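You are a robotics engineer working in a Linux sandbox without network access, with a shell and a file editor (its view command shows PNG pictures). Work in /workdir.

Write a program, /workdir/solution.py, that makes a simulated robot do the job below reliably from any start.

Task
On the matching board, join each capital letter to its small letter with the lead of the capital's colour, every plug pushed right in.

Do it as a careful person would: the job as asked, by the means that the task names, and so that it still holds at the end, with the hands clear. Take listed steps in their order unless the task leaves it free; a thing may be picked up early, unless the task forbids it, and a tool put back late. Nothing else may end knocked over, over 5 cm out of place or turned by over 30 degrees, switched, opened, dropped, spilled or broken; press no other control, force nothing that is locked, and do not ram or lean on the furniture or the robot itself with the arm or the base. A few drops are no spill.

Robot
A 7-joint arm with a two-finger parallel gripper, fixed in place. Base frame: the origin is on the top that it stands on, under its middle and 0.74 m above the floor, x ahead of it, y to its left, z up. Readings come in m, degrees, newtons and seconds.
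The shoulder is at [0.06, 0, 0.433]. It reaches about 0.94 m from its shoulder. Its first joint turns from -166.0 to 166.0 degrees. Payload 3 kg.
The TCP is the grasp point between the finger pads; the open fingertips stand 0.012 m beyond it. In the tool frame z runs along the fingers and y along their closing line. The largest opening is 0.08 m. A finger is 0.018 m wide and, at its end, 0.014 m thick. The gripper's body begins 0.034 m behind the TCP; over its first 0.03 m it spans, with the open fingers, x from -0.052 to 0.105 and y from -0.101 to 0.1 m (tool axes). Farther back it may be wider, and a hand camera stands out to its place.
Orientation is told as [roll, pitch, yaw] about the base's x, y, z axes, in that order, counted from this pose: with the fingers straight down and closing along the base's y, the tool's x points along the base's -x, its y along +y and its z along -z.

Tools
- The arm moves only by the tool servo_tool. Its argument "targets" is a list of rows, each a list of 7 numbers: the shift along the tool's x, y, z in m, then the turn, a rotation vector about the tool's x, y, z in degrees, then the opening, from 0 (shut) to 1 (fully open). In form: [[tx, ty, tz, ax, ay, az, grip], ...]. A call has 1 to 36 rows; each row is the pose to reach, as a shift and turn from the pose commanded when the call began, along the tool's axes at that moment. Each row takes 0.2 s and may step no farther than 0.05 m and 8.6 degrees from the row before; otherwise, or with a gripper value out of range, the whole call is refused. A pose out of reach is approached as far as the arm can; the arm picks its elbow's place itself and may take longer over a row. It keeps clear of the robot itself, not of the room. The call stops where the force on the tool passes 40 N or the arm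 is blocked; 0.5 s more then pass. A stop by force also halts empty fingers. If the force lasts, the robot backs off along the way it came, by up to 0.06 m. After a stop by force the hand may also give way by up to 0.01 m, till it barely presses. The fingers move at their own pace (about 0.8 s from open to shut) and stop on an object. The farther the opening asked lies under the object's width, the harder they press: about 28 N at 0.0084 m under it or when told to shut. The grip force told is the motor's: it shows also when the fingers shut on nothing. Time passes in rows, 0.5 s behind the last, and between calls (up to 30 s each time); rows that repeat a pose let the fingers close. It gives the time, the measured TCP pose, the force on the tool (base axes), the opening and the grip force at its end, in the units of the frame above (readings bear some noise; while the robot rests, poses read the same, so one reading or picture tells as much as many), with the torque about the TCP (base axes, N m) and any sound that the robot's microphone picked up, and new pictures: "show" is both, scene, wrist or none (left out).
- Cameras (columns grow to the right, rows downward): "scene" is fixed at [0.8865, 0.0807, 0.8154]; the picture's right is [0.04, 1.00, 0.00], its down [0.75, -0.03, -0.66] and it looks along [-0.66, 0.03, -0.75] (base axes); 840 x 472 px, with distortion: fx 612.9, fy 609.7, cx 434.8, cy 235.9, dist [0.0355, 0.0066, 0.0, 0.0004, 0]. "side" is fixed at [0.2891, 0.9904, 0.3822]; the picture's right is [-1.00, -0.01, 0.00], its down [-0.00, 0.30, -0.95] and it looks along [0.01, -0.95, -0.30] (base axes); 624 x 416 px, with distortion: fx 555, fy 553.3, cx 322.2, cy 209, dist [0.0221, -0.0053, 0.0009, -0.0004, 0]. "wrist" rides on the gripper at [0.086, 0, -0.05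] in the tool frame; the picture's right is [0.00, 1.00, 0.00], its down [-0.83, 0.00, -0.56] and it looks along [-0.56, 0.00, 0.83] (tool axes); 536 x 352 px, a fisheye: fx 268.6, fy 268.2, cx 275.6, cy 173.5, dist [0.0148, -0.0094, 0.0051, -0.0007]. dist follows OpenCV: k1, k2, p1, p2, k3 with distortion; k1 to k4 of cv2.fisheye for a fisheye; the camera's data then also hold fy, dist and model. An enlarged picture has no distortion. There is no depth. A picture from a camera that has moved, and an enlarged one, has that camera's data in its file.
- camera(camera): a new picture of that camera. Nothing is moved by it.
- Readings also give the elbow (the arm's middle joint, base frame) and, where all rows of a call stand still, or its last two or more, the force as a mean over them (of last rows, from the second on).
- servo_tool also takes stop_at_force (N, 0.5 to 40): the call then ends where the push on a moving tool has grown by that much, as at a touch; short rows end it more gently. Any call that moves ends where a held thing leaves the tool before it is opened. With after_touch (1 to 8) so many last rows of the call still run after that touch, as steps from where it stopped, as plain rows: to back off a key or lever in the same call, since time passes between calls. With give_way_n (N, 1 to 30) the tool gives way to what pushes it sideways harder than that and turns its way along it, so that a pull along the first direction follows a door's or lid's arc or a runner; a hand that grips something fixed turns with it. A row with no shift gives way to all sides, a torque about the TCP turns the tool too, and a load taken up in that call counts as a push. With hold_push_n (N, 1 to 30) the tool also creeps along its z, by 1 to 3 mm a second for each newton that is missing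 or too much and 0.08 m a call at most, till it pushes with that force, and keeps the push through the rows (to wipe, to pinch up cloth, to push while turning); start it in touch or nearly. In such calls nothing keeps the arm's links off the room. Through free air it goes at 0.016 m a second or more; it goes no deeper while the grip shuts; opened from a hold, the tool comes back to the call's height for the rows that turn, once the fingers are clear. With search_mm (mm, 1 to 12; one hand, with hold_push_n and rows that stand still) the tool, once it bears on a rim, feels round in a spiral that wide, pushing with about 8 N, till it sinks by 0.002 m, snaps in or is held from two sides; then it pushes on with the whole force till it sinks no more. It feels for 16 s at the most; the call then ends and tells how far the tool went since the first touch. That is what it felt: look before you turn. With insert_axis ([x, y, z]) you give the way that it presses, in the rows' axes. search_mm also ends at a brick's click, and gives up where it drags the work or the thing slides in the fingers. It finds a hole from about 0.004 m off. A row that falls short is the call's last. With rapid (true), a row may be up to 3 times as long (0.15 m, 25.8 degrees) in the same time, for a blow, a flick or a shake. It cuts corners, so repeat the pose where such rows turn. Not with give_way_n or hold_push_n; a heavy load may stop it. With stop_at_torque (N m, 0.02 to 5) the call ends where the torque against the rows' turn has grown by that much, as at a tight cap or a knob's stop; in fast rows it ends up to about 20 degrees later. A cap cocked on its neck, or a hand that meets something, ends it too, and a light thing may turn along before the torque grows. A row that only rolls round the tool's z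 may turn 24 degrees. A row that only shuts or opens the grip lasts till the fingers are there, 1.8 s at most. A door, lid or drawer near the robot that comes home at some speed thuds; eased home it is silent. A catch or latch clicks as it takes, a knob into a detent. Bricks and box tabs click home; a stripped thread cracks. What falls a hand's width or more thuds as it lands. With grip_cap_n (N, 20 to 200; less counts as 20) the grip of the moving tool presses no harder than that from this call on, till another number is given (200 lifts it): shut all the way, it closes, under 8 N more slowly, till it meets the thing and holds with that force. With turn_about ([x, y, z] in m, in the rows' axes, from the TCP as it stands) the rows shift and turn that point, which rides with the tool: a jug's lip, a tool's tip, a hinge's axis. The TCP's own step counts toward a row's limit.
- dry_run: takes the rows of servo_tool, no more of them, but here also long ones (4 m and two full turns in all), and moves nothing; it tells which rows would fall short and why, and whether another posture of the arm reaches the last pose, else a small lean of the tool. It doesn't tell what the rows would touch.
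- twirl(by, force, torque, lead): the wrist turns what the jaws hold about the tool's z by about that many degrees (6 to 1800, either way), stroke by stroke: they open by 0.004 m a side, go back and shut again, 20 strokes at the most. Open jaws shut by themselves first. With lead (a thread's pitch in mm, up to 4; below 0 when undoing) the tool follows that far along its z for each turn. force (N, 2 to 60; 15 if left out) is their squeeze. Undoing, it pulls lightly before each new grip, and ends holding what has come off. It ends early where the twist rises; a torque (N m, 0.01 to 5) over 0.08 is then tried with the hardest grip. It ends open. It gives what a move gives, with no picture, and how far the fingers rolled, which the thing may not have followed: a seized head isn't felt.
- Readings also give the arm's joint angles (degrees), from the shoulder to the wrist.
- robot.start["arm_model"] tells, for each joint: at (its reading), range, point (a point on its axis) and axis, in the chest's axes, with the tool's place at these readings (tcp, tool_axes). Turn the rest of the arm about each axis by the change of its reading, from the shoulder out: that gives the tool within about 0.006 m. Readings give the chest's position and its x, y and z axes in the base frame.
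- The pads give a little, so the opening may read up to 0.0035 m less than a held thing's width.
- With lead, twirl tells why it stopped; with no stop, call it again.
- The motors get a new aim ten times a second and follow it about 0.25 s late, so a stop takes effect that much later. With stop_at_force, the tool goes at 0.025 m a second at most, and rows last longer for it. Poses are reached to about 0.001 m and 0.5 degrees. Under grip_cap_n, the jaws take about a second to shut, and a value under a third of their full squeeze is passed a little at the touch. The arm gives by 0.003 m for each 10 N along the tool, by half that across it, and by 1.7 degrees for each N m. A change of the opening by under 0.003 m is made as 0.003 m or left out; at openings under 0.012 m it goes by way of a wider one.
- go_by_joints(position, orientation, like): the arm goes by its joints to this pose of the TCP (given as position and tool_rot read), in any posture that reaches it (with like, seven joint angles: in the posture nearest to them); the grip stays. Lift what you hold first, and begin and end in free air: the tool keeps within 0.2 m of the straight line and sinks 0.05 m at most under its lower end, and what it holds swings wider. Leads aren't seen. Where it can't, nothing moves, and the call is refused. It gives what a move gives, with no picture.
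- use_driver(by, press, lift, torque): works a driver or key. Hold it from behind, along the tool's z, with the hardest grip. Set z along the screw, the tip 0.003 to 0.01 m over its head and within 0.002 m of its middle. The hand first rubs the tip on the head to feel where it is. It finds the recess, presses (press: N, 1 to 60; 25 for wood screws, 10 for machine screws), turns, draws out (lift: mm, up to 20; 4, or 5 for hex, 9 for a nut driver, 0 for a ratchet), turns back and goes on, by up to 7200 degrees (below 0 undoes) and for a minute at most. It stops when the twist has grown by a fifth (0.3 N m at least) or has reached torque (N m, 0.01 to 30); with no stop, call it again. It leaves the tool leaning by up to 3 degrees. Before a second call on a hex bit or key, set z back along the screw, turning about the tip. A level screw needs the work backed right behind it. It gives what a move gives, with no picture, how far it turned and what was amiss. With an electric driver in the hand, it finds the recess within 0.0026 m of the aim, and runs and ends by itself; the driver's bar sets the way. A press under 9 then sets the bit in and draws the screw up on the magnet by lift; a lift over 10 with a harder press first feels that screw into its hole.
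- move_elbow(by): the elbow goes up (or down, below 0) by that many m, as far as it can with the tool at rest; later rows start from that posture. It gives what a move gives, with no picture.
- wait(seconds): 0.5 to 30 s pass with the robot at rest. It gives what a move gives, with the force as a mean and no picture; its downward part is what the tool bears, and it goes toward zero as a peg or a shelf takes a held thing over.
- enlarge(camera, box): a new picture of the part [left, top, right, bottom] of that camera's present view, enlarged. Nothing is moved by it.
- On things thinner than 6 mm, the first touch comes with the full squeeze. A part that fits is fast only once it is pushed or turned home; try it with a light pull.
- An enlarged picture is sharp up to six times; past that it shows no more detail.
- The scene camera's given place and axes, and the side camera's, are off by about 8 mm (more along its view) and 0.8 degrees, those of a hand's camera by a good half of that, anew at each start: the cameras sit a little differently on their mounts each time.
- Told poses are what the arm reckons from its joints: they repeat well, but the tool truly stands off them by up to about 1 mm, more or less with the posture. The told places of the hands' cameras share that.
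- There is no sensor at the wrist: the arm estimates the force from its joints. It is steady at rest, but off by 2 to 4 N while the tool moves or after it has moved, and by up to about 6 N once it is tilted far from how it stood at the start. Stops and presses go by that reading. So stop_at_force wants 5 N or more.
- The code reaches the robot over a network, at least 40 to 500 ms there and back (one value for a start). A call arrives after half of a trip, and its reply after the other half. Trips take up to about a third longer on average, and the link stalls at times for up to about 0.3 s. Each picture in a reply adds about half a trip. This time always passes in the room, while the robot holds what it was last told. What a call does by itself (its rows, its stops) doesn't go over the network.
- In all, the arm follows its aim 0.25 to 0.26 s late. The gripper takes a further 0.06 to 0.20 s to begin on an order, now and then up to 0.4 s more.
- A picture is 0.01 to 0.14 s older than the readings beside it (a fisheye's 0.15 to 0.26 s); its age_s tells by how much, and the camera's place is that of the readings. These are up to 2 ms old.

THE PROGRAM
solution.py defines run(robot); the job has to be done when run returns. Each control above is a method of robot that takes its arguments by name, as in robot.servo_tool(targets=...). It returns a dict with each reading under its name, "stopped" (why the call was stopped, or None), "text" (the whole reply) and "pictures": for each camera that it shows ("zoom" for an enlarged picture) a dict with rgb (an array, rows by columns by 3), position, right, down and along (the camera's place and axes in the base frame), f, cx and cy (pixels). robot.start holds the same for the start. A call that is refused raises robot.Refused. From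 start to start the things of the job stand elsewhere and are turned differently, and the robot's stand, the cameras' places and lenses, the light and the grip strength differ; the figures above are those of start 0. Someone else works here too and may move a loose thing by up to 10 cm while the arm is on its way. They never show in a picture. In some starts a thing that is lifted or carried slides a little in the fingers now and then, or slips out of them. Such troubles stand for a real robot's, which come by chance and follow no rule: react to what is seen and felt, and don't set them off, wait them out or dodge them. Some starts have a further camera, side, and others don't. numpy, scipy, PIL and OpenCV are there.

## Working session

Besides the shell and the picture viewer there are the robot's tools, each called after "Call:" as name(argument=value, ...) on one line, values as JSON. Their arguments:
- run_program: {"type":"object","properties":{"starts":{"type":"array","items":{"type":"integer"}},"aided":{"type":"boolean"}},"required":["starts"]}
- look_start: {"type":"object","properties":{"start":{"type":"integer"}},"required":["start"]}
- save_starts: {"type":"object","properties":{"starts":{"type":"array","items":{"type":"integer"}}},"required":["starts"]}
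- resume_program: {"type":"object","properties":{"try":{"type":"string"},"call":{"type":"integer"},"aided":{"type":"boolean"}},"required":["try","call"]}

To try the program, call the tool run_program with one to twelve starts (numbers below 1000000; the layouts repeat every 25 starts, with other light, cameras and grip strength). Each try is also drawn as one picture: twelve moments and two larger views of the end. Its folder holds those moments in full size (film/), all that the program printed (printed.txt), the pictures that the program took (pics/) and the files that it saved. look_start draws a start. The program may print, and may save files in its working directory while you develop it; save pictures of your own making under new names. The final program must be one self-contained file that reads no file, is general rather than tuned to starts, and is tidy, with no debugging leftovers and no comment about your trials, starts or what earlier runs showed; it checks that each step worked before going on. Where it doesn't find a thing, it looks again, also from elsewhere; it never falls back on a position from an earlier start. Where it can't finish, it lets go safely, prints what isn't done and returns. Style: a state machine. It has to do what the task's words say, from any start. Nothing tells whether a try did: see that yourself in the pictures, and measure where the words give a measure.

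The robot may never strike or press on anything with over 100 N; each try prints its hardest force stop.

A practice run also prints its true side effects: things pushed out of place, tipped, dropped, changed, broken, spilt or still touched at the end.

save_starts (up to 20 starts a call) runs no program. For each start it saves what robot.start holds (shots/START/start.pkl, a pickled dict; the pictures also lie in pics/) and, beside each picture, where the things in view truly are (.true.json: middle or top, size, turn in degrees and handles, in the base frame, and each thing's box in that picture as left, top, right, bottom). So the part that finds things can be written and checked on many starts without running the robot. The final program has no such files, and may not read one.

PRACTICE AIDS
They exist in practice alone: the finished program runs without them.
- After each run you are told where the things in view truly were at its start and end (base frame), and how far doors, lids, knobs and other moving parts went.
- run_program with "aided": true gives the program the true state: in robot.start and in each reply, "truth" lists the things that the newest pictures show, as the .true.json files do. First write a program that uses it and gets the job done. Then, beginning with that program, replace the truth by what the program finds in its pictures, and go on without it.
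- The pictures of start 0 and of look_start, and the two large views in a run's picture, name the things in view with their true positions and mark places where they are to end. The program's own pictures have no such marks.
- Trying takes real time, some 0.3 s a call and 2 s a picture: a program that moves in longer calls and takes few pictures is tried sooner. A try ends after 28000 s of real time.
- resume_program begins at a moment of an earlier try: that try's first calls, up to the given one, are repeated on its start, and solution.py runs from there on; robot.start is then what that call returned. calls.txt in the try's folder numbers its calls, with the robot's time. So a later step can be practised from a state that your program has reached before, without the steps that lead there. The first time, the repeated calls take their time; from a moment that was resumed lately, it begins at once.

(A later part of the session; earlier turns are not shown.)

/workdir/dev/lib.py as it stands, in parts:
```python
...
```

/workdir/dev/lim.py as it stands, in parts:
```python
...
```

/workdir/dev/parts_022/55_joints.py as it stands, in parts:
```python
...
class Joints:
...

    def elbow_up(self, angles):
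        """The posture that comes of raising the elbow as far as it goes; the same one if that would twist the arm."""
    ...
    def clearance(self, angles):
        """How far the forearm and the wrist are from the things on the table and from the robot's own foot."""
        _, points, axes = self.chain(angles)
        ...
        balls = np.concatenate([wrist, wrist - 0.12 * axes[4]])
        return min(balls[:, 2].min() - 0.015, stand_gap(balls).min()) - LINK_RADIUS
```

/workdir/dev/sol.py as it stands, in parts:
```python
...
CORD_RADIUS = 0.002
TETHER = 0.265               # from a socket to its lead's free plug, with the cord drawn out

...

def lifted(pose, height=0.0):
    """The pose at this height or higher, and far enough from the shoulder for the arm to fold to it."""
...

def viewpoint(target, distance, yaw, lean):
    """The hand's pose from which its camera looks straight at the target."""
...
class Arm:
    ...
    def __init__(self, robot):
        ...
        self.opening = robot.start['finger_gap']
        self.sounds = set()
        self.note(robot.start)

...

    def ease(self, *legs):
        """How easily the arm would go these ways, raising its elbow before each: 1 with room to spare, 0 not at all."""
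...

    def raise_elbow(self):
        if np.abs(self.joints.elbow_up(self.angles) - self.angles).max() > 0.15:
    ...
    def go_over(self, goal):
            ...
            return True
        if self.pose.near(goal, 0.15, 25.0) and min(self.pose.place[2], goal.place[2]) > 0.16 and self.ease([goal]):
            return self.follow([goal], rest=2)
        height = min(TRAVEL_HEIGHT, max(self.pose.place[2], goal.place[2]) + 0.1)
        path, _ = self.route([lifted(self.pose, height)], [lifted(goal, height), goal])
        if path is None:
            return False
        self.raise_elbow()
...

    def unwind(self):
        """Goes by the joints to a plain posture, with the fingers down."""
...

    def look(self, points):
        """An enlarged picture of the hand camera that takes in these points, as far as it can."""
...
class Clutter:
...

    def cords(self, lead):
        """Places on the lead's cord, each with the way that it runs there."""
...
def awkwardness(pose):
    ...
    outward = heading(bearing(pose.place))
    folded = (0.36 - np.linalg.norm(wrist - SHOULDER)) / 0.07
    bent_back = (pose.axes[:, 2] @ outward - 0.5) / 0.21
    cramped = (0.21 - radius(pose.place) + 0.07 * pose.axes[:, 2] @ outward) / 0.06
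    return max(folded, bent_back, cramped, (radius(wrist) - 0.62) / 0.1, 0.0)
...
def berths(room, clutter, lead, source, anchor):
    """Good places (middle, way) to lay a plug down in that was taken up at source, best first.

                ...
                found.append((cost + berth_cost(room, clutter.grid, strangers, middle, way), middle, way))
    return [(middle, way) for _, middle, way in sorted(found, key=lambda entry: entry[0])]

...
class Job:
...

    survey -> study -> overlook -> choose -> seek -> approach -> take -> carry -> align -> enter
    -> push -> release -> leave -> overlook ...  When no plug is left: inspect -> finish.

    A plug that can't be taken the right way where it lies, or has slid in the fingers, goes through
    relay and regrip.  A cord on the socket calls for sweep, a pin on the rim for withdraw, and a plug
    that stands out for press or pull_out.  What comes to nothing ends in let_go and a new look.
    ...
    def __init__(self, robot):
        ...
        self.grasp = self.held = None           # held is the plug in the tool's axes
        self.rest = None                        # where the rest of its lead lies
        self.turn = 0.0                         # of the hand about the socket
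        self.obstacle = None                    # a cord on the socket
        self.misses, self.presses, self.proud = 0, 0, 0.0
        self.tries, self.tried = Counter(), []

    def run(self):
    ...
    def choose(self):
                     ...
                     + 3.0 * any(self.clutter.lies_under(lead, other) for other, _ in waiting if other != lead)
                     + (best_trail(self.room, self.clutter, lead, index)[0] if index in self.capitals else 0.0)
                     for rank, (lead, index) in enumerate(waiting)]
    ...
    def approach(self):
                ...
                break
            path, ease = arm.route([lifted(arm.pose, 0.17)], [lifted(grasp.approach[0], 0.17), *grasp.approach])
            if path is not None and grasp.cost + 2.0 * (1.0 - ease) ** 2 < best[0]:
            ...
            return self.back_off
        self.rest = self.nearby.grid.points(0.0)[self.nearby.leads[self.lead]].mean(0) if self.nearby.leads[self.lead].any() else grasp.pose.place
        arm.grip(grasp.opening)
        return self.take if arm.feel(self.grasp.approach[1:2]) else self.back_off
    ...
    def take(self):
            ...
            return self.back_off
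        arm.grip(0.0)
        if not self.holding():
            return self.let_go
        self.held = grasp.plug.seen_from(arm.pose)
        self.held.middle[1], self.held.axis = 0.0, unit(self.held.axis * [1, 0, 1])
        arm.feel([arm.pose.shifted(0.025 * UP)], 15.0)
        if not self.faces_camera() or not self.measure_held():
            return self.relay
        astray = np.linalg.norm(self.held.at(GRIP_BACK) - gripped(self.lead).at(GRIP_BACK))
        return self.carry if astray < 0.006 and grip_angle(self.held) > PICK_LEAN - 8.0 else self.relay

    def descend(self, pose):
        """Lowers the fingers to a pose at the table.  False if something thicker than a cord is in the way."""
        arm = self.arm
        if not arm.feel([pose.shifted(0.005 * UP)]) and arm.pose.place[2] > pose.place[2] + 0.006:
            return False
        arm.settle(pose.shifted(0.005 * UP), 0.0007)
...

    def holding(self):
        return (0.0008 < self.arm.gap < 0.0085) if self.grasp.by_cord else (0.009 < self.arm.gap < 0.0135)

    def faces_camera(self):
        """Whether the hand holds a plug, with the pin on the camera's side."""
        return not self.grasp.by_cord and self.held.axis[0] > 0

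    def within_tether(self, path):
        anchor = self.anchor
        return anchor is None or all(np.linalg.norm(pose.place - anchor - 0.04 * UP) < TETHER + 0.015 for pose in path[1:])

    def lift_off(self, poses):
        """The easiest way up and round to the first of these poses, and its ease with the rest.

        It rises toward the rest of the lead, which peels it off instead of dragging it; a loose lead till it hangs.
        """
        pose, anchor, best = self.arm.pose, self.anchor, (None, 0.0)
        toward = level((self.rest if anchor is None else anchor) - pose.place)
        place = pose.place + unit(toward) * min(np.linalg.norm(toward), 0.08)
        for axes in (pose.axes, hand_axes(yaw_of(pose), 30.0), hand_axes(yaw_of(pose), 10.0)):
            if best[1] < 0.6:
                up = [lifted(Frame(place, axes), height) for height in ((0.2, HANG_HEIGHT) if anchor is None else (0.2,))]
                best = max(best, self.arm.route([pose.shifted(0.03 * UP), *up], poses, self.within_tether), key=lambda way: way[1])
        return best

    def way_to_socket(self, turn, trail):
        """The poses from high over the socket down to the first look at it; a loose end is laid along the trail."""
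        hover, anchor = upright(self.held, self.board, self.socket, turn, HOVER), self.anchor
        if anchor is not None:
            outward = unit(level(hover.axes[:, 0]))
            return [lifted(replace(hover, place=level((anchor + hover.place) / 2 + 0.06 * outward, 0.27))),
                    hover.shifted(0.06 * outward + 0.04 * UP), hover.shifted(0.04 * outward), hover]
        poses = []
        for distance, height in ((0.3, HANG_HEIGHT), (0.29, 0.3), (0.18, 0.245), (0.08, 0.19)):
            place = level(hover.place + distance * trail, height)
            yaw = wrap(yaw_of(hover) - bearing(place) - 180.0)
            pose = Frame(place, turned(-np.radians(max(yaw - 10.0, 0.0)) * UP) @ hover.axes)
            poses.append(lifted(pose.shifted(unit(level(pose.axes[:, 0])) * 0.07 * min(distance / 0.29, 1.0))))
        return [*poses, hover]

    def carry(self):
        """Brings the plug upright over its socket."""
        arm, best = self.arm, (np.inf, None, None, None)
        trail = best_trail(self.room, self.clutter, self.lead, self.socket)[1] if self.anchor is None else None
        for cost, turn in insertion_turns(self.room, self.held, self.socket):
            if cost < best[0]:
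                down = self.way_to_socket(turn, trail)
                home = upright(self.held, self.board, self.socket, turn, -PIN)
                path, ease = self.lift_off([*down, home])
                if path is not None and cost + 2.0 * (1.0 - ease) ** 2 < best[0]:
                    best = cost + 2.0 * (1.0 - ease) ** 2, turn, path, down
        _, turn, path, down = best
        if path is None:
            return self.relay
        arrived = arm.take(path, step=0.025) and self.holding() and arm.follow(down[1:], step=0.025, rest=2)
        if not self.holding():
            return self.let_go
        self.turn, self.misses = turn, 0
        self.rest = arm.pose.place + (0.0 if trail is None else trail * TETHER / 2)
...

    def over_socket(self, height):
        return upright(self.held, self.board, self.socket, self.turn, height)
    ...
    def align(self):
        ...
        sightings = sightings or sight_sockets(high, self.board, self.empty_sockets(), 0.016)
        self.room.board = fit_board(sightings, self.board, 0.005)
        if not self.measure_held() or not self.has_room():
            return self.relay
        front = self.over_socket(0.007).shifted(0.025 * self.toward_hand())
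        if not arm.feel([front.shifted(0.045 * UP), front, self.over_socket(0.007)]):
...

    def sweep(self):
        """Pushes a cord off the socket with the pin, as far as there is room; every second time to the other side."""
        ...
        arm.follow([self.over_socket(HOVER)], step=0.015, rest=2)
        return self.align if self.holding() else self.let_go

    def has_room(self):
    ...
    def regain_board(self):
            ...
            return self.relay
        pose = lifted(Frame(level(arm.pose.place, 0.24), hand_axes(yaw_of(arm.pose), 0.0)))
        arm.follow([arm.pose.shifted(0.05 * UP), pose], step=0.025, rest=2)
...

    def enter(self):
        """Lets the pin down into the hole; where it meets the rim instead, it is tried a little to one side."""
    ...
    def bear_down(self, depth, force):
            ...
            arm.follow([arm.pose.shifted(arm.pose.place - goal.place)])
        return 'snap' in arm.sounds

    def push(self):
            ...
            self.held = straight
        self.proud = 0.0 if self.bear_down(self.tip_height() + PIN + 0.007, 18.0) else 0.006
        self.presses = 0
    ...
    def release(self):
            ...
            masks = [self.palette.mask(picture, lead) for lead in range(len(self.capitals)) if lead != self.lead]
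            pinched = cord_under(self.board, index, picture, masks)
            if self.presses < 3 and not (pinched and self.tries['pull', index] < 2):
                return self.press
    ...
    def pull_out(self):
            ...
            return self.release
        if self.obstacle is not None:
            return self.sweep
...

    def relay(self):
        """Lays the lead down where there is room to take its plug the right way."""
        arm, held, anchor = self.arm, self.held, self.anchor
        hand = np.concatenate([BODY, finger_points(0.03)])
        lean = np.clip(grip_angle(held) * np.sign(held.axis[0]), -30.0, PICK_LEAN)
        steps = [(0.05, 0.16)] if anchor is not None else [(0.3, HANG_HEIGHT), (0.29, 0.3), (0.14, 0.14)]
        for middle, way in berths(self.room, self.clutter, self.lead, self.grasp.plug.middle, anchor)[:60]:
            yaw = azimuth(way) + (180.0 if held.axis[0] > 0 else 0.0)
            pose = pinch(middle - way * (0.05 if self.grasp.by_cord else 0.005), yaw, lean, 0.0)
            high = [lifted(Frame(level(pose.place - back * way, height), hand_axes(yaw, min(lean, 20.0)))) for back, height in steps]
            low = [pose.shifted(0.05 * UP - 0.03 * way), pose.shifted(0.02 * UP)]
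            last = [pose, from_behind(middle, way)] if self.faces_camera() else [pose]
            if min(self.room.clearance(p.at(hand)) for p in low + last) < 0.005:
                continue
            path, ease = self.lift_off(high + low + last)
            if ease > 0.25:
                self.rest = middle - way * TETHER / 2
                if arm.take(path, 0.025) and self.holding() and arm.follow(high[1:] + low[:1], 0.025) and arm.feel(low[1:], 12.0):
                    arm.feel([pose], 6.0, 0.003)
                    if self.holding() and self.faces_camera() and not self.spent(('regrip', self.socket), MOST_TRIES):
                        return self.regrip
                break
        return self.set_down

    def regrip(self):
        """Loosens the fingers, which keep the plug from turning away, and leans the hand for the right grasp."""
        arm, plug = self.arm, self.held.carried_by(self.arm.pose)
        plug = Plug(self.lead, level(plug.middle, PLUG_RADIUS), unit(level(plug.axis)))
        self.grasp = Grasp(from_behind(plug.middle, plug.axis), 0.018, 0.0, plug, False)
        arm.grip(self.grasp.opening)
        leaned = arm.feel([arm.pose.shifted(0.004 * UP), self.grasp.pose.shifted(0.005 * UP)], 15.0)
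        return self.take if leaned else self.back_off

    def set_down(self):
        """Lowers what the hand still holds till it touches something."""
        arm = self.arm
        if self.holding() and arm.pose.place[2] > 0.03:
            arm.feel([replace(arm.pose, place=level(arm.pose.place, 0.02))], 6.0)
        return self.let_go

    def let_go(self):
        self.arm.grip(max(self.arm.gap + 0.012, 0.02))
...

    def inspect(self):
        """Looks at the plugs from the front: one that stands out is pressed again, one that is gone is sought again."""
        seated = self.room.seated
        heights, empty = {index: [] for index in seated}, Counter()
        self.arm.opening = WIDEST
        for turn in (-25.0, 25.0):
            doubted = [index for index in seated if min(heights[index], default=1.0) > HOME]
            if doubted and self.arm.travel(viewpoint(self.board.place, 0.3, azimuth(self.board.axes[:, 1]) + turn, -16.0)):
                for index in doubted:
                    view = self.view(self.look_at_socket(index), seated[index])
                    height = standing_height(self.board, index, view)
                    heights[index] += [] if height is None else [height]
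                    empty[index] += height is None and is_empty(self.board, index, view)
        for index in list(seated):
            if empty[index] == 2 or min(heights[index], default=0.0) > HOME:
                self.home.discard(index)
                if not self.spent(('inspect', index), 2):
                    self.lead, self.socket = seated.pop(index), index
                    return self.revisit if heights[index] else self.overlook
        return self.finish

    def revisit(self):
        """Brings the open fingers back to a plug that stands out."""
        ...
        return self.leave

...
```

View /workdir/v/a.jpg

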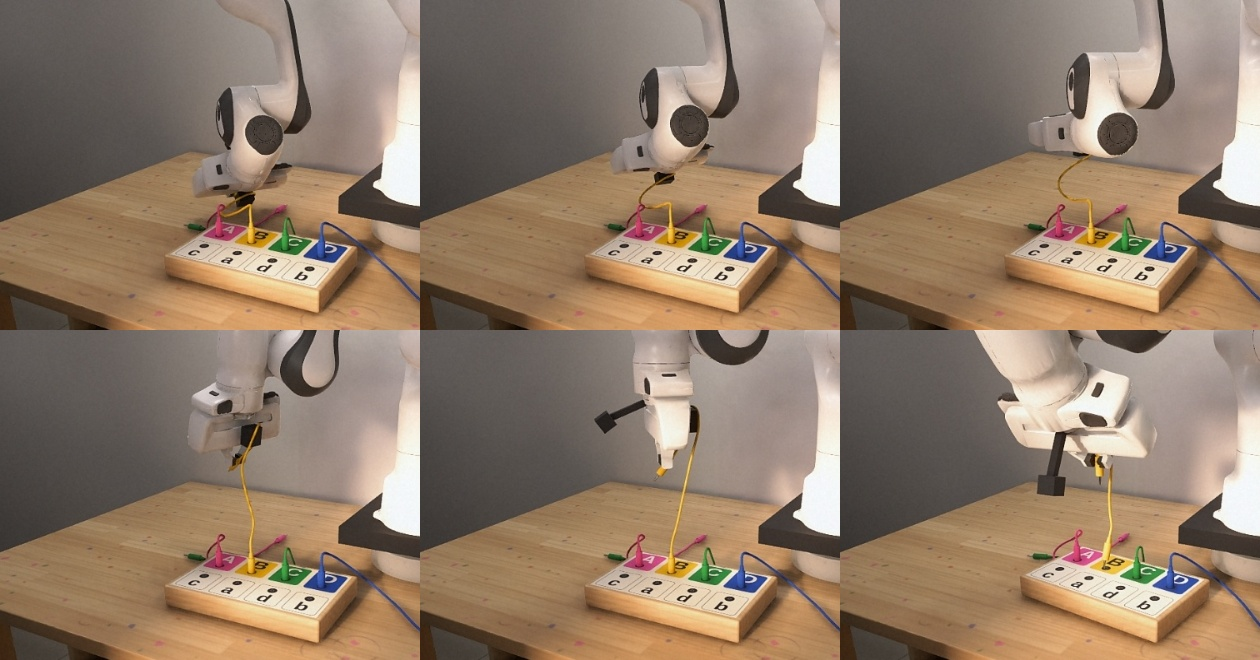

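```bash
cd /workdir/dev; python3 - <<'E'
s=open('y3.py').read()
s=s.replace("((0.1, 60, 0.0), (0.19, 80, 0.02))","((0.17, 50, 0.0), (0.31, 55, 0.085))").replace("down = j.way_to_socket(0, None)","down = j.way_to_socket(0, None); down[0].place[2] = 0.33")
open('y3.py','w').write(s)
E
./mk.sh resume.py y3.py
```

```text
(no output)
```

Call:
resume_program(try="024_start56", call=238, aided=true)

```text
start 56: the program ran to its end; ended at 531 s after 11 calls; force stops 0; side effects: lead yellow a is still touched; picture: runs/027_start56/film.png
truly, at the start (base frame, m): pink lead middle [0.126, -0.359, 0.004]; pink plug middle [0.213, -0.436, 0.006], turned 37.0 degrees; pink plug middle [0.18, -0.461, 0.007], turned 34.0 degrees; yellow lead middle [0.435, -0.378, 0.008]; yellow plug middle [0.462, -0.492, 0.006], turned 5.0 degrees; yellow plug middle [0.419, -0.492, 0.006], turned -1.0 degrees; green lead middle [0.431, -0.474, 0.004]; green plug middle [0.403, -0.587, 0.006], turned -24.0 degrees; green plug middle [0.367, -0.571, 0.006], turned -24.0 degrees; blue lead middle [0.326, 0.011, 0.004]; blue plug middle [0.21, 0.001, 0.006], turned -97.0 degrees; blue plug middle [0.215, 0.042, 0.007], turned -99.0 degrees; matching board middle [0.296, -0.204, 0.02], turned 92.0 degrees
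truly, at the end (base frame, m): pink lead middle [0.19, -0.332, 0.032]; pink plug middle [0.034, -0.311, 0.006], turned 87.0 degrees; pink plug middle [0.277, -0.304, 0.052], turned 128.0 degrees; yellow lead middle [0.313, -0.19, 0.235]; yellow plug middle [0.353, -0.169, 0.314], turned 50.0 degrees; yellow plug middle [0.275, -0.238, 0.052], turned 145.0 degrees; green lead middle [0.199, -0.253, 0.03]; green plug middle [0.273, -0.172, 0.052], turned 173.0 degrees; green plug middle [0.204, -0.419, 0.006], turned 2.0 degrees; blue lead middle [0.229, -0.03, 0.032]; blue plug middle [0.316, 0.114, 0.006], turned 145.0 degrees; blue plug middle [0.272, -0.106, 0.052], turned 134.0 degrees; matching board middle [0.296, -0.204, 0.02], turned 92.0 degrees
0 [ 0.0645 -0.4108  0.0407] 49 0.277 set() [-0.1, 0.3, -0.2] [ -82.   39.    4.  142. -128.   53.   -1.]
1 [ 0.0647 -0.411   0.1702] 49 0.288 set() [0.5, 0.7, -0.5] [ -81.   13.    1.  153. -119.   43.  -15.]
2 [ 0.129  -0.3573  0.3109] 49 0.299 set() [0.3, 0.6, 1.2] [-74. -21.  10. 167. -84.  45. -43.]
3 [ 0.2281 -0.3389  0.3169] -266 0.262 set() [-0.3, 0.0, -0.6] [ -53.  -24.  -16.  168.  -47.   20. -120.]
4 [ 0.2847 -0.2307  0.3234] -222 0.243 set() [-0.1, -0.7, -2.4] [ -20.  -28.  -27.  160.  -16.   56. -170.]
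5 [ 0.3624 -0.168   0.33  ] -178 0.273 set() [-0.4, -1.5, 0.1] [  -3.   -3.  -18.  138.  -15.   84. -195.]
LIMIT
real 45 t531 home [0, 1, 2, 3]
```

```bash
cd /workdir; python3 - <<'E'
import cv2,numpy as np
a=[cv2.imread('runs/027_start56/c%02d.jpg'%k) for k in (1,2,3,5)]
h,w=a[0].shape[:2]
a=[cv2.resize(i[:int(h*.85),int(w*.15):int(w*.6)],(320,330)) for i in a]
cv2.imwrite('v/a.jpg',np.hstack(a))
E
```

```text
(no output)
```

View /workdir/v/a.jpg

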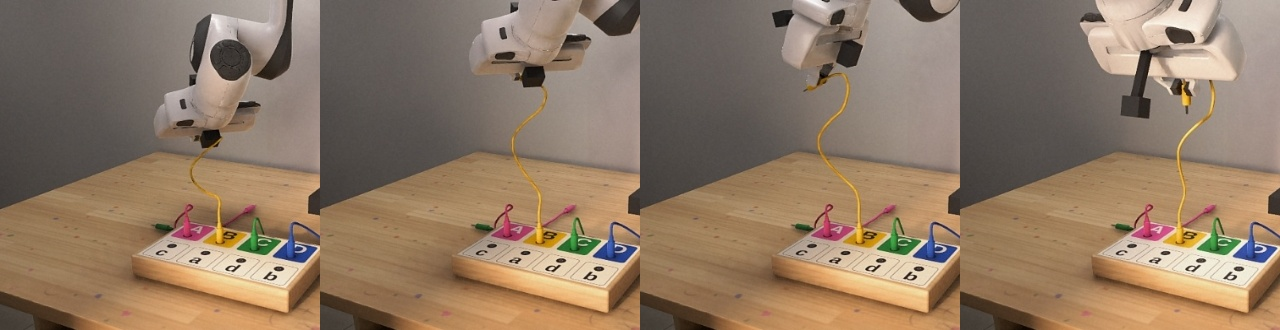

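```bash
cd /workdir/dev; cp -r parts parts_024; python3 - <<'E'
p='parts/55_joints.py'; s=open(p).read()
s=s.replace('''    def elbow_up(self''','''    def postures(self, pose):
        """The postures for a pose, with the elbow up and the wrist bent one way or the other."""
        wrist = pose.at([0, 0, -WRIST]) - SHOULDER
        fold = np.arccos(min(np.linalg.norm(wrist) / 0.74, 1.0))
        arm = [np.arctan2(wrist[1], wrist[0]), np.arccos(unit(wrist)[2]) - 1.1 * fold, 0.0, 2.0 * fold + 0.4]
        tool, _, axes = self.chain(np.array([*arm, 0.0, 0.0, 0.0]))
        frame = np.column_stack([np.cross(axes[5], axes[4]), axes[5], axes[4]])
        roll, bend, spin = Rotation.from_matrix(frame.T @ pose.axes @ tool.axes.T @ frame).as_euler('ZYZ')
        spin *= np.sign(axes[6] @ axes[4])
        middle = (self.low + self.high) / 2
        seeds = np.array([[*arm, roll, bend, spin], [*arm, roll + np.pi, -bend, spin + np.pi]])
        seeds = middle + (seeds - middle + np.pi) % (2 * np.pi) - np.pi
        inset = np.radians(15.0)
        found = [self.solve(seed, pose) for seed in np.clip(seeds, self.low + inset, self.high - inset)]
        return [angles for angles in found if angles is not None]

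    def elbow_up(self''')
s=s.replace('''        return min(balls[:, 2].min() - 0.015, stand_gap(balls).min()) - LINK_RADIUS''','''        behind = points[3, 0] - (STAND_MIDDLE - STAND_HALF)[0] - 0.06
        return min(balls[:, 2].min() - 0.015, stand_gap(balls).min(), behind) - LINK_RADIUS''')
s=s.replace('''"""How far the forearm and the wrist are from the things on the table and from the robot's own foot."""''','''"""How far the arm is from the things on the table, from its own foot and from whatever is behind its stand."""''')
open(p,'w').write(s)
E
cat > t36.py <<'E'
from heldset import *
L=pickle.load(open('/workdir/runs/024_start54/log.pkl','rb')); J=Joints(L[0]['start'])
print(np.degrees(J.low).round(),np.degrees(J.high).round())
for e in L:
    if e['who']=='state' and e['state'] in('take',) and e['n']<300:
        print(np.degrees(e['angles']).round(), [np.degrees(q).round() for q in J.postures(Frame(*e['pose']))])
t=time.time()
for b in (0,70):
  print('bearing',b, *['%4d'%a for a in range(-180,180,15)])
  for r in (0.18,0.22,0.26,0.3,0.35,0.45,0.55,0.65):
    row=[]
    for a in range(-180,180,15):
        pose=from_behind(level(SHOULDER)+r*heading(b),heading(b+a))
        Q=J.postures(pose); c=[J.comfort(q) for q in Q]
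        row.append('   -' if not Q else ('%3d'%max(0,round(max(c)*9)))+('f' if abs(Q[np.argmax(c)][4])>1.7 else ' '))
    print('r %.2f   '%r,*row)
print(time.time()-t)
E
python3 t36.py
```

```text
[-164.  -99. -164.    6. -164.  -33. -209.] [164.  99. 164. 174. 164. 179. 119.]
[41. 58.  6. 93. 18. 74. 18.] [array([47., 58., -0., 93., 24., 76., 15.])]
[  2.  43. -10. 132. -75.  45.  -8.] [array([ -7.,  43.,  -2., 132., -79.,  50.,  -7.])]
[ -38.   34.    3.  163.   34.   14. -196.] [array([ -60.,   35.,    8.,  164.,  -18.,   12., -159.])]
[ 16.  74. -40. 145.  49.  33. -74.] [array([-60.,  43.,  -2., 143., -66.,  46.,   5.])]
[-28.  48. -25. 145. -39.  30. -11.] [array([-60.,  43.,  -1., 142., -64.,  47.,   5.])]
[ -18.   40.    2.  155. -114.   56.   16.] [array([  -5.,   40.,   -8.,  154., -111.,   49.,   19.]), array([ 63.,  75., -37., 164.,  -4., -16., -43.])]
[  54.   42.   24.  134.  -40.   44. -163.] [array([  83.,   38.,    0.,  136.,  -12.,   36., -182.])]
[ 13.  67.  42. 132. -23.  42.  54.] [array([ 73.,  46.,  -0., 129.,  49.,  53.,   5.])]
[ 41.  48.  24. 137.  47.  35.  13.] [array([ 68.,  44.,   1., 134.,  67.,  50.,   3.])]
bearing 0 -180 -165 -150 -135 -120 -105  -90  -75  -60  -45  -30  -15    0   15   30   45   60   75   90  105  120  135  150  165
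r 0.18      9    9    9    9    9    9    9    9    2f   0f   0f   0f   0f   0f   0f   0f   2f   9    9    9    9    9    9    9 
r 0.22      9    9    9    9    9    9    9    9    9f   9f   1f   0f   0f   0f   1f   9f   9f   9    9    9    9    9    9    9 
r 0.26      9    9    9    9    9    9    9    9    9f   9f   9f   9f   2f   9f   9f   9f   9f   9    9    9    9    9    9    9 
r 0.30      9    9    9    9    9    9    9    9    9f   9f   9f   8f   0f   8f   9f   9f   9f   9    9    9    9    9    9    9 
r 0.35      9    9    9    9    9    9    9    9    9f   9f   9f   6f    -   6f   9f   9f   9f   9    9    9    9    9    9    9 
r 0.45      9    9    9    9    9    9    9    9    9f   9f   9f   4f    -   4f   9f   9f   9f   9    9    9    9    9    9    9 
r 0.55       -    -    -   9    9    9    9    9    9    9f   9f   6f    -   6f   9f   9f   9    9    9    9    9    9     -    -
r 0.65       -    -    -    -    -    -   9    9    9    9f   9f   9f    -   9f   9f   9f   9    9    9     -    -    -    -    -
bearing 70 -180 -165 -150 -135 -120 -105  -90  -75  -60  -45  -30  -15    0   15   30   45   60   75   90  105  120  135  150  165
r 0.18      9    9    9    9    9    9    9    9    0f   0f   0f   0f   0f   0f   0f   0f   2f   9    9    9    9    9    9    9 
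r 0.22      9    9    9    9    9    9    9    9    9f   9f   1f   0f   0f   0f   1f   9f   9f   9    9    9    9    9    9    9 
r 0.26      9    9    9    9    9    9    9    9    9f   9f   9f   9f   2f   9f   9f   9f   9f   9    9    9    9    9    9    9 
r 0.30      9    9    9    9    9    9    9    9    9f   9f   9f   8f   8f   8f   9f   9f   9f   9    9    9    9    9    9    9 
r 0.35      9    9    9    9    9    9    9    9    9f   9f   9f   6f    -   6f   9f   9f   9f   9    9    9    9    9    9    9 
r 0.45      9    9    9    9    9    9    9    9    9f   9f   9f   4f    -   4f   9f   9f   9f   9    9    9    9    9    9    9 
r 0.55       -    -    -   9    9    9    9    9    9    9f   9f   6f    -   6f   9f   9f   9    9    9    9    9    9     -    -
r 0.65       -    -    -    -   2     -   9    9    9    9f   9f   9f    -   9f   9f   9f   9    9    9     -    -    -    -    -
0.8741278648376465
```

```bash
cd /workdir/dev; python3 - <<'E'
import re
def sub(p,a,b):
    s=open(p).read(); assert s.count(a)==1,(p,a[:60],s.count(a)); open(p,'w').write(s.replace(a,b))
def between(p,a,b,new):
    s=open(p).read(); i=s.index(a); j=s.index(b,i); open(p,'w').write(s[:i]+new+s[j:])
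H,J,A,P,B=['parts/%s.py'%n for n in('10_head','55_joints','60_arm','70_plan','80_job')]
sub(H,"TETHER = 0.265               # from a socket to its lead's free plug, with the cord drawn out",
"TETHER = 0.265              # from a socket to its lead's free plug, lying with the cord drawn out\nTAUT = 0.29                 # from the top of a seated plug to the hand, with the cord nearly straight")
sub(J,'''    def elbow_up(self''','''    def between(self, first, last, start, goal):
        """Poses on the straight line from start to goal, turned as the hand is on its way from one posture to the other."""
        count = int(max(np.degrees(np.abs(last - first).max()) / 25.0, np.linalg.norm(goal.place - start.place) / 0.08)) + 1
        return [Frame(start.place + part * (goal.place - start.place), self.chain(first + part * (last - first))[0].axes)
                for part in np.arange(1, count) / count]

    def elbow_up(self''')
between(A,'def lifted(','def viewpoint(','''def too_close(pose):
    """Whether the arm would have to fold too tightly for this pose, or lean its upper arm back."""
    wrist = pose.at([0, 0, -WRIST])
    out, up = radius(wrist), wrist[2] - SHOULDER[2]
    return np.hypot(out, up) < 0.32 or np.hypot(out + 0.05, up - 0.32) < 0.39 or radius(pose.at([0, 0, -0.05])) < 0.22


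def lifted(pose, height=0.0):
    """The pose at this height or higher, and far enough out from the shoulder."""
    pose = pose.shifted(max(height - pose.place[2], 0.0) * UP)
    while too_close(pose):
        pose = pose.shifted(0.01 * heading(bearing(pose.place)))
    return pose


def pointed(axes, way):
    """The hand's axes after the least turn that points its fingers this way."""
    return Rotation.align_vectors([way], [axes[:, 2]])[0].as_matrix() @ axes


''')
sub(A,"        self.sounds = set()\n","        self.sounds = Counter()\n")
between(A,'    def ease(self','    def raise_elbow','''    def rehearse(self, *legs):
        """How easily the arm would go these ways (1 with room to spare, 0 not at all), and its posture after them.

        It raises its elbow before each of them.
        """
        angles, pose, ease = self.angles, self.pose, 1.0
        for leg in filter(None, legs):
            angles, path = self.joints.elbow_up(angles), Path([pose, *leg], 0.1, 20.0)
            for pose in path.at(np.union1d(np.arange(1.0, path.steps), path.marks[1:])):
                angles = self.joints.solve(angles, pose)
                if angles is None:
                    return 0.0, None
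                ease = min(ease, self.joints.comfort(angles))
        return max(ease, 0.0), angles

    def route(self, before, after, shape=lifted):
        """The easiest way through the poses before and on to the first of those after, and its ease with the rest.

        shape(pose) gives the pose to be taken instead of one on the way, or None if there is none.
        """
        best, first = (None, 0.0), self.rehearse(before)[1]
        for last in self.joints.postures(after[0]) if first is not None else []:
            path = [*before, *map(shape, self.joints.between(first, last, [self.pose, *before][-1], after[0])), after[0]]
            if all(path) and best[1] < 0.9:
                best = max(best, (path, self.rehearse(path, after[1:])[0]), key=lambda way: way[1])
        return best

''')
sub(A,"> 0.16 and self.ease([goal]):","> 0.16 and self.rehearse([goal])[0] > 0.5:")
sub(A,'''        path, _ = self.route([lifted(self.pose, height)], [lifted(goal, height), goal])
        if path is None:
''','''        path, _ = self.route([lifted(self.pose, height)], [lifted(goal, height), goal])
        if path is None:
''')
between(A,'    def unwind(self','    def look(self','''    def unwind(self, height=TRAVEL_HEIGHT + 0.1):
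        """Goes by the joints to a plain posture, with the fingers down."""
        self.follow([lifted(self.pose, height)])
        ahead = float(np.clip(bearing(self.pose.place), -70.0, 70.0))
        pose = Frame(level(SHOULDER, height) + 0.42 * heading(ahead), hand_axes(ahead, 0.0))
        try:
            self.note(self.robot.go_by_joints(position=pose.place.tolist(), orientation=[0.0, 0.0, ahead],
                                              like=np.degrees(self.joints.postures(pose)[0]).tolist()))
        except self.robot.Refused:
            return False
        return True

''')
sub(P,'''    folded = (0.36 - np.linalg.norm(wrist - SHOULDER)) / 0.07
    bent_back = (pose.axes[:, 2] @ outward - 0.5) / 0.21
''','''    folded = (0.35 - np.linalg.norm(wrist - SHOULDER)) / 0.07
    bent_back = (pose.axes[:, 2] @ outward - 0.58) / 0.18
''')
# the job
sub(B,'''    survey -> study -> overlook -> choose -> seek -> approach -> take -> carry -> align -> enter
    -> push -> release -> leave -> overlook ...  When no plug is left: inspect -> finish.

    A plug that can't be taken the right way where it lies, or has slid in the fingers, goes through
    relay and regrip.  A cord''','''    survey -> study -> overlook -> choose -> seek -> approach -> take -> lift -> carry -> align
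    -> enter -> push -> release -> leave -> overlook ...  When no plug is left: inspect -> finish.

    A plug that can't be taken the right way where it lies, or has slid in the fingers, is laid down
    elsewhere by relay.  A cord''')
sub(B,"        self.rest = None                        # where the rest of its lead lies\n","        self.fit = False                        # whether it is held so that it can be plugged in\n        self.slack = TAUT                       # how far it may be taken from its lead's other plug\n")
sub(B,"        self.misses, self.presses, self.proud = 0, 0, 0.0\n","        self.misses, self.presses, self.proud = 0, 0, 0.0\n        self.snaps, self.pops = 0, 0            # heard before it was pushed in; heard and dealt with\n")
sub(B,"[0] if index in self.capitals else 0.0)","[0] if lead not in seated.values() else 0.0)")
sub(B,"arm.route([lifted(arm.pose, 0.17)], [lifted(grasp.approach[0], 0.17), *grasp.approach])","arm.route([lifted(arm.pose, 0.22)], [lifted(grasp.approach[0], 0.22), *grasp.approach])")
between(B,"        self.rest = self.nearby.grid","        arm.grip(grasp.opening)","")
between(B,"        arm.grip(0.0)\n        if not self.holding():\n            return self.let_go\n        self.held = grasp","    def descend",'''        arm.grip(0.0)
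        if not (self.holding() and arm.gap < 0.0085 if grasp.by_cord else self.holds_barrel()):
            return self.let_go
        self.held = grasp.plug.seen_from(arm.pose)
        self.held.middle[1], self.held.axis = 0.0, unit(self.held.axis * [1, 0, 1])
        arm.feel([arm.pose.shifted(0.025 * UP)], 15.0)
        self.fit = (not grasp.by_cord and self.held.axis[0] > 0 and self.measure_held() and grip_angle(self.held) > PICK_LEAN - 8.0
                    and np.linalg.norm(self.held.at(GRIP_BACK) - gripped(self.lead).at(GRIP_BACK)) < 0.006)
        return self.lift

''')
between(B,"    def holding(self","    def way_to_socket",'''    def holding(self):
        return self.arm.gap > 0.0008

    def holds_barrel(self):
        return 0.009 < self.arm.gap < 0.0135

    def aloft(self, pose):
        """The pose at the height that the lead is carried at, or None if that is out of its reach.

        A loose lead hangs free.  A plugged one is kept nearly straight, or it would loop over the back of the hand.
        """
        anchor = self.anchor
        if anchor is None:
            return lifted(pose, HANG_HEIGHT)
        for _ in range(2):
            out = np.linalg.norm(level(pose.place - anchor))
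            height = anchor[2] + BARREL + RELIEF + np.sqrt(max(self.slack ** 2 - out ** 2, 0.07 ** 2))
            pose = lifted(replace(pose, place=level(pose.place, height)))
        return pose if np.linalg.norm(level(pose.place - anchor)) < self.slack + 0.01 else None

    def ways_up(self):
        """Ways to raise the lead, best first.  They rise over the rest of it, which peels it off instead of dragging it."""
        pose, anchor = self.arm.pose, self.anchor
        if anchor is not None:
            over = anchor + unit(level(pose.place - anchor)) * min(np.linalg.norm(level(pose.place - anchor)), 0.64 * self.slack)
            places = [level(pose.place, 0.15)]
        else:
            over = self.clutter.held_down_at(self.lead, self.board, self.grasp.plug)
            places = [pose.place + 0.3 * level(over - pose.place) + 0.05 * UP, level(over, 0.15), level(over, 0.33)]
        turns = [pose.axes, *[pointed(pose.axes, heading(bearing(over) + 180.0, dip)) for dip in (90.0, 65.0, 45.0, 30.0)]]
        ways = [[Frame(places[0], pose.axes), *[lifted(Frame(place, axes)) for place in places[1:]], self.aloft(Frame(over, axes))]
                for axes in turns]
        hand = np.concatenate([BODY, finger_points(2 * PLUG_RADIUS)])

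        def cost(way):
            astray = max(np.linalg.norm(level(step.place - over)) for step in way[1:3])
            steps = Path([pose, *way], 0.03, 15.0).at(np.arange(1.0, 12.0))
            cramped = min(self.room.clearance(step.at(hand)) for step in steps) < 0.003
            return 2.0 * (1.0 - self.arm.rehearse(way)[0]) ** 2 + 3.0 * cramped + astray / (0.03 if anchor is None else 0.3)

        return sorted(filter(all, ways), key=cost)

    def lift(self):
        """Raises the lead clear of the table; a plugged one no farther than it comes easily."""
        arm, anchor = self.arm, self.anchor
        self.slack = TAUT
        if anchor is not None and self.grasp.by_cord:
            self.slack = max(np.linalg.norm(level(arm.pose.place - anchor)), 0.17)
        ways = self.ways_up()
        if not ways:
            return self.set_down
        if anchor is None:
            arm.follow(ways[0], step=0.015)
        elif not arm.feel(ways[0], 7.0):
            self.slack = max(np.linalg.norm(arm.pose.place - anchor - (BARREL + RELIEF) * UP) - 0.03, 0.17)
        if not self.holding():
            return self.let_go
        return self.carry if self.fit else self.relay

''')
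between(B,"    def way_to_socket","    def over_socket",'''    def way_to_socket(self, turn, trail):
        """The poses from high over the socket down to the first look at it; a loose end is laid along the trail."""
        hover, anchor = upright(self.held, self.board, self.socket, turn, HOVER), self.anchor
        if anchor is not None:
            outward = unit(level(hover.axes[:, 0]))
            return [self.aloft(replace(hover, place=(anchor + hover.place) / 2 + 0.06 * outward)),
                    hover.shifted(0.06 * outward + 0.04 * UP), hover.shifted(0.04 * outward), hover]
        poses = []
        for distance, height in ((0.3, HANG_HEIGHT), (0.29, 0.3), (0.18, 0.245), (0.08, 0.19)):
            place = level(hover.place + distance * trail, height)
            yaw = wrap(yaw_of(hover) - bearing(place) - 180.0)
            pose = Frame(place, turned(-np.radians(max(yaw - 10.0, 0.0)) * UP) @ hover.axes)
            poses.append(lifted(pose.shifted(unit(level(pose.axes[:, 0])) * 0.07 * min(distance / 0.29, 1.0))))
        return [*poses, hover]

    def carry(self):
        """Brings the plug upright over its socket."""
        arm, best = self.arm, (np.inf, None, None, None)
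        trail = best_trail(self.room, self.clutter, self.lead, self.socket)[1] if self.anchor is None else None
        for cost, turn in insertion_turns(self.room, self.held, self.socket):
            down = self.way_to_socket(turn, trail)
            if cost < best[0] and all(down):
                path, ease = arm.route([], [*down, upright(self.held, self.board, self.socket, turn, -PIN)], self.aloft)
                if path is not None and cost + 2.0 * (1.0 - ease) ** 2 < best[0]:
                    best = cost + 2.0 * (1.0 - ease) ** 2, turn, path, down
        _, turn, path, down = best
        if path is None:
            return self.relay
        arrived = arm.take(path, step=0.025) and self.holds_barrel() and arm.follow(down[1:], step=0.025, rest=2)
        self.turn, self.misses = turn, 0
        return self.align if arrived and self.holds_barrel() else self.relay

''')
sub(B,'''        self.room.board = fit_board(sightings, self.board, 0.005)
        if not self.measure_held()''','''        self.room.board = fit_board(sightings, self.board, 0.005)
        if arm.sounds['pop'] > self.pops and self.anchor is not None and not self.spent(('pop', self.socket), 1):
            return self.check_anchor
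        if not self.measure_held()''')
sub(B,'''    def sweep(self):''','''    def check_anchor(self):
        """After the sound of a plug coming out: if it was this lead's, the plug in the hand goes there instead."""
        index = next(k for k, lead in self.room.seated.items() if lead == self.lead)
        if not is_empty(self.board, index, self.view(self.look_at_socket(index))):
            return self.align
        self.pops += 1
        self.home.discard(index)
        del self.room.seated[index]
        self.socket = self.capitals[self.lead]
        self.arm.follow([self.aloft(self.arm.pose)], step=0.015)
        return self.carry

    def sweep(self):''')
sub(B,"        return self.align if self.holding() else self.let_go\n","        return self.align if self.holds_barrel() else self.relay\n")
between(B,"        pose = lifted(Frame(level(arm.pose.place, 0.24)","    def enter",'''        pose = self.aloft(replace(arm.pose, axes=hand_axes(yaw_of(arm.pose), 0.0)))
        if pose is None or not arm.follow([arm.pose.shifted(0.05 * UP), pose], step=0.025, rest=2):
            return self.relay
        return self.carry if self.track_board(arm.look(square(self.board.place, 0.26))) else self.relay

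''')
sub(B,'''        arm = self.arm
        arm.sounds.clear()
''','''        arm, snaps = self.arm, self.arm.sounds['snap']
''')
sub(B,"        return 'snap' in arm.sounds\n","        return arm.sounds['snap'] > snaps\n")
sub(B,"        self.proud = 0.0 if self.bear_down(self.tip_height()","        self.snaps = arm.sounds['snap']\n        self.proud = 0.0 if self.bear_down(self.tip_height()")
sub(B,"            pinched = cord_under(self.board, index, picture, masks)\n","            pinched = seen is not None and not self.tries['inspect', index] and cord_under(self.board, index, picture, masks)\n")
between(B,"        arm.grip(0.0)\n        if not (arm.feel([self.over_socket(0.012)]","        if self.obstacle is not None:",'''        arm.grip(0.0)
        low, pops = arm.pose, arm.sounds['pop']
        drawn = arm.feel([self.over_socket(0.012)], 30.0, 0.002)
        self.pops += arm.sounds['pop'] - pops
        stuck = arm.sounds['snap'] > self.snaps and arm.sounds['pop'] == pops      # then the board has come up with it
        if stuck or not (drawn and self.holds_barrel() and self.measure_held()):
            arm.feel([low], 15.0, 0.002)
            return self.release
''')
between(B,"    def relay(self","    def let_go",'''    def relay(self):
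        """Lays the lead down where there is room to take its plug the right way."""
        arm, held, anchor = self.arm, self.held, self.anchor
        if not self.holding():
            return self.let_go
        hand = np.concatenate([BODY, finger_points(0.03)])
        lean = np.clip(grip_angle(held) * np.sign(held.axis[0]), -30.0, PICK_LEAN)
        steps = [(0.05, 0.16)] if anchor is not None else [(0.29, 0.3), (0.14, 0.14)]
        up, best = [top for top in [self.aloft(arm.pose)] if top and top.place[2] > arm.pose.place[2] + 0.05], (np.inf, None, None)
        for cost, middle, way in berths(self.room, self.clutter, self.lead, self.grasp.plug.middle, anchor)[:200]:
            if cost > best[0]:
                break
            yaw = azimuth(way) + (180.0 if held.axis[0] > 0 else 0.0)
            pose = pinch(middle - way * (0.05 if self.grasp.by_cord else 0.005), yaw, lean, 0.0)
            high = [lifted(Frame(level(pose.place - back * way, height), hand_axes(yaw, min(lean, 20.0)))) for back, height in steps]
            down = [self.aloft(high[0]), *high, pose.shifted(0.05 * UP - 0.03 * way), pose.shifted(0.02 * UP), pose]
            if all(down) and min(self.room.clearance(low.at(hand)) for low in down[-3:]) > 0.005:
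                path, ease = arm.route(up, down, self.aloft)
                cost += 3.0 * (1.0 - ease) ** 2 + 2.0 * sum(pose.near(other, 0.04, 181.0) for other in self.tried)
                if path is not None and cost < best[0]:
                    best = cost, path, down
        _, path, down = best
        if path is not None and arm.take(path, 0.025) and self.holding() and arm.follow(down[1:-2], 0.025):
            if arm.feel(down[-2:-1], 12.0):
                arm.feel(down[-1:], 6.0, 0.003)
            return self.let_go
        if anchor is None and self.holding() and not self.spent(('unwind', self.socket), 2) and arm.unwind(HANG_HEIGHT + 0.06):
            return self.relay
        return self.set_down

    def set_down(self):
        """Takes what the hand still holds back to where it lay, or else straight down, till it touches something."""
        arm, down = self.arm, self.grasp.approach
        if self.holding() and arm.pose.place[2] > 0.06:
            path, _ = arm.route([], [lifted(down[0], 0.2), *down])
            if path is not None and arm.take(path, 0.025):
                arm.feel(down, 8.0)
        for _ in range(3):
            if self.holding() and arm.pose.place[2] > 0.03:
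                arm.feel([replace(arm.pose, place=level(arm.pose.place, 0.02))], 6.0)
        return self.let_go

''')
between(B,"    def inspect(self","    def finish",'''    def inspect(self):
        """Looks at the plugs from the front.  One that is gone is sought again; if one was heard to come loose,
        those that seem to stand out are pressed again."""
        seated = self.room.seated
        heights, empty = {index: [] for index in seated}, Counter()
        self.arm.opening = WIDEST
        for turn in (-25.0, 25.0):
            doubted = [index for index in seated if min(heights[index], default=1.0) > HOME]
            if doubted and self.arm.travel(viewpoint(self.board.place, 0.3, azimuth(self.board.axes[:, 1]) + turn, -16.0)):
                for index in doubted:
                    view = self.view(self.look_at_socket(index), seated[index])
                    height = standing_height(self.board, index, view)
                    heights[index] += [] if height is None else [height]
                    empty[index] += is_empty(self.board, index, view)
        for index in sorted(seated, key=lambda k: -empty[k]):
            loosened = self.arm.sounds['pop'] > self.pops
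            gone = empty[index] > (0 if loosened else 1)
            if (gone or loosened and min(heights[index], default=1.0) > HOME) and not self.spent(('inspect', index), 2):
                self.home.discard(index)
                self.lead, self.socket = seated.pop(index), index
                self.pops += gone and loosened
                return self.overlook if gone else self.revisit
        return self.finish

    def revisit(self):
        """Brings the open fingers back to a plug that may stand out."""
        arm, self.held = self.arm, gripped(self.lead)
        self.presses, self.proud, arm.opening = 0, 0.006, 0.024
        for _, self.turn in insertion_turns(self.room, self.held, self.socket)[:1]:
            self.grasp = Grasp(self.over_socket(-PIN), arm.opening, 0.0, self.held, False)
            pose = self.over_rim(0.012)
            if arm.travel(pose.shifted(-0.12 * pose.axes[:, 2])) and arm.feel([pose], 12.0):
                return self.release
        self.room.seated[self.socket] = self.lead
        return self.leave

''')
sub(P,"    return [(middle, way) for _, middle, way in sorted(found, key=lambda entry: entry[0])]","    return sorted(found, key=lambda entry: entry[0])")
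sub(P,'"""Good places (middle, way) to lay','"""Good places (cost, middle, way) to lay')
sub(P,'''    def cords(self, lead):''','''    def held_down_at(self, lead, board, plug):
        """The place to lift a lead over by this plug: where its cord goes under the board, else a little way along it."""
        cells = self.grid.points(0.0)[self.leads[lead]]
        edge = cells[board.gap(cells) < 0.012]
        if len(edge) > 3:
            return edge[segment_gap(edge, *plug.at([0.0, 0.25])).argmin()]
        toward = level(cells.mean(0) - plug.middle) if len(cells) else np.zeros(3)
        return level(plug.middle) + unit(toward) * min(np.linalg.norm(toward), 0.08)

    def cords(self, lead):''')
E
grep -n "self.rest\|faces_camera\|within_tether\|lift_off\|\.ease(\|regrip" parts/*.py; ./mk.sh lim.py; cat t32.py
```

```text
from heldset import *
import sys
for run in sys.argv[1:]:
    out=[]
    for e,j,rest in states(run):
        if e['state']=='carry' and j.held is not None:
            a=j.arm; t0=time.time()
            j.rest=j.nearby.grid.points(0.0)[j.nearby.leads[j.lead]].mean(0) if j.nearby.leads[j.lead].any() else a.pose.place
            c,trail=best_trail(j.room,j.clutter,j.lead,j.socket) if j.anchor is None else (0,None)
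            best=0
            for cost,turn in insertion_turns(j.room,j.held,j.socket)[:3]:
                down=j.way_to_socket(turn,trail); home=upright(j.held,j.board,j.socket,turn,-PIN)
                path,ease=j.lift_off([*down,home]); best=max(best,ease)
                if best>0.8: break
            out.append('%s:%.2f%s'%('ABCDcadb'[j.socket],best,'' if trail is None else '(az%.0f c%.1f)'%(azimuth(trail),c)))
    print(run,*out)
```

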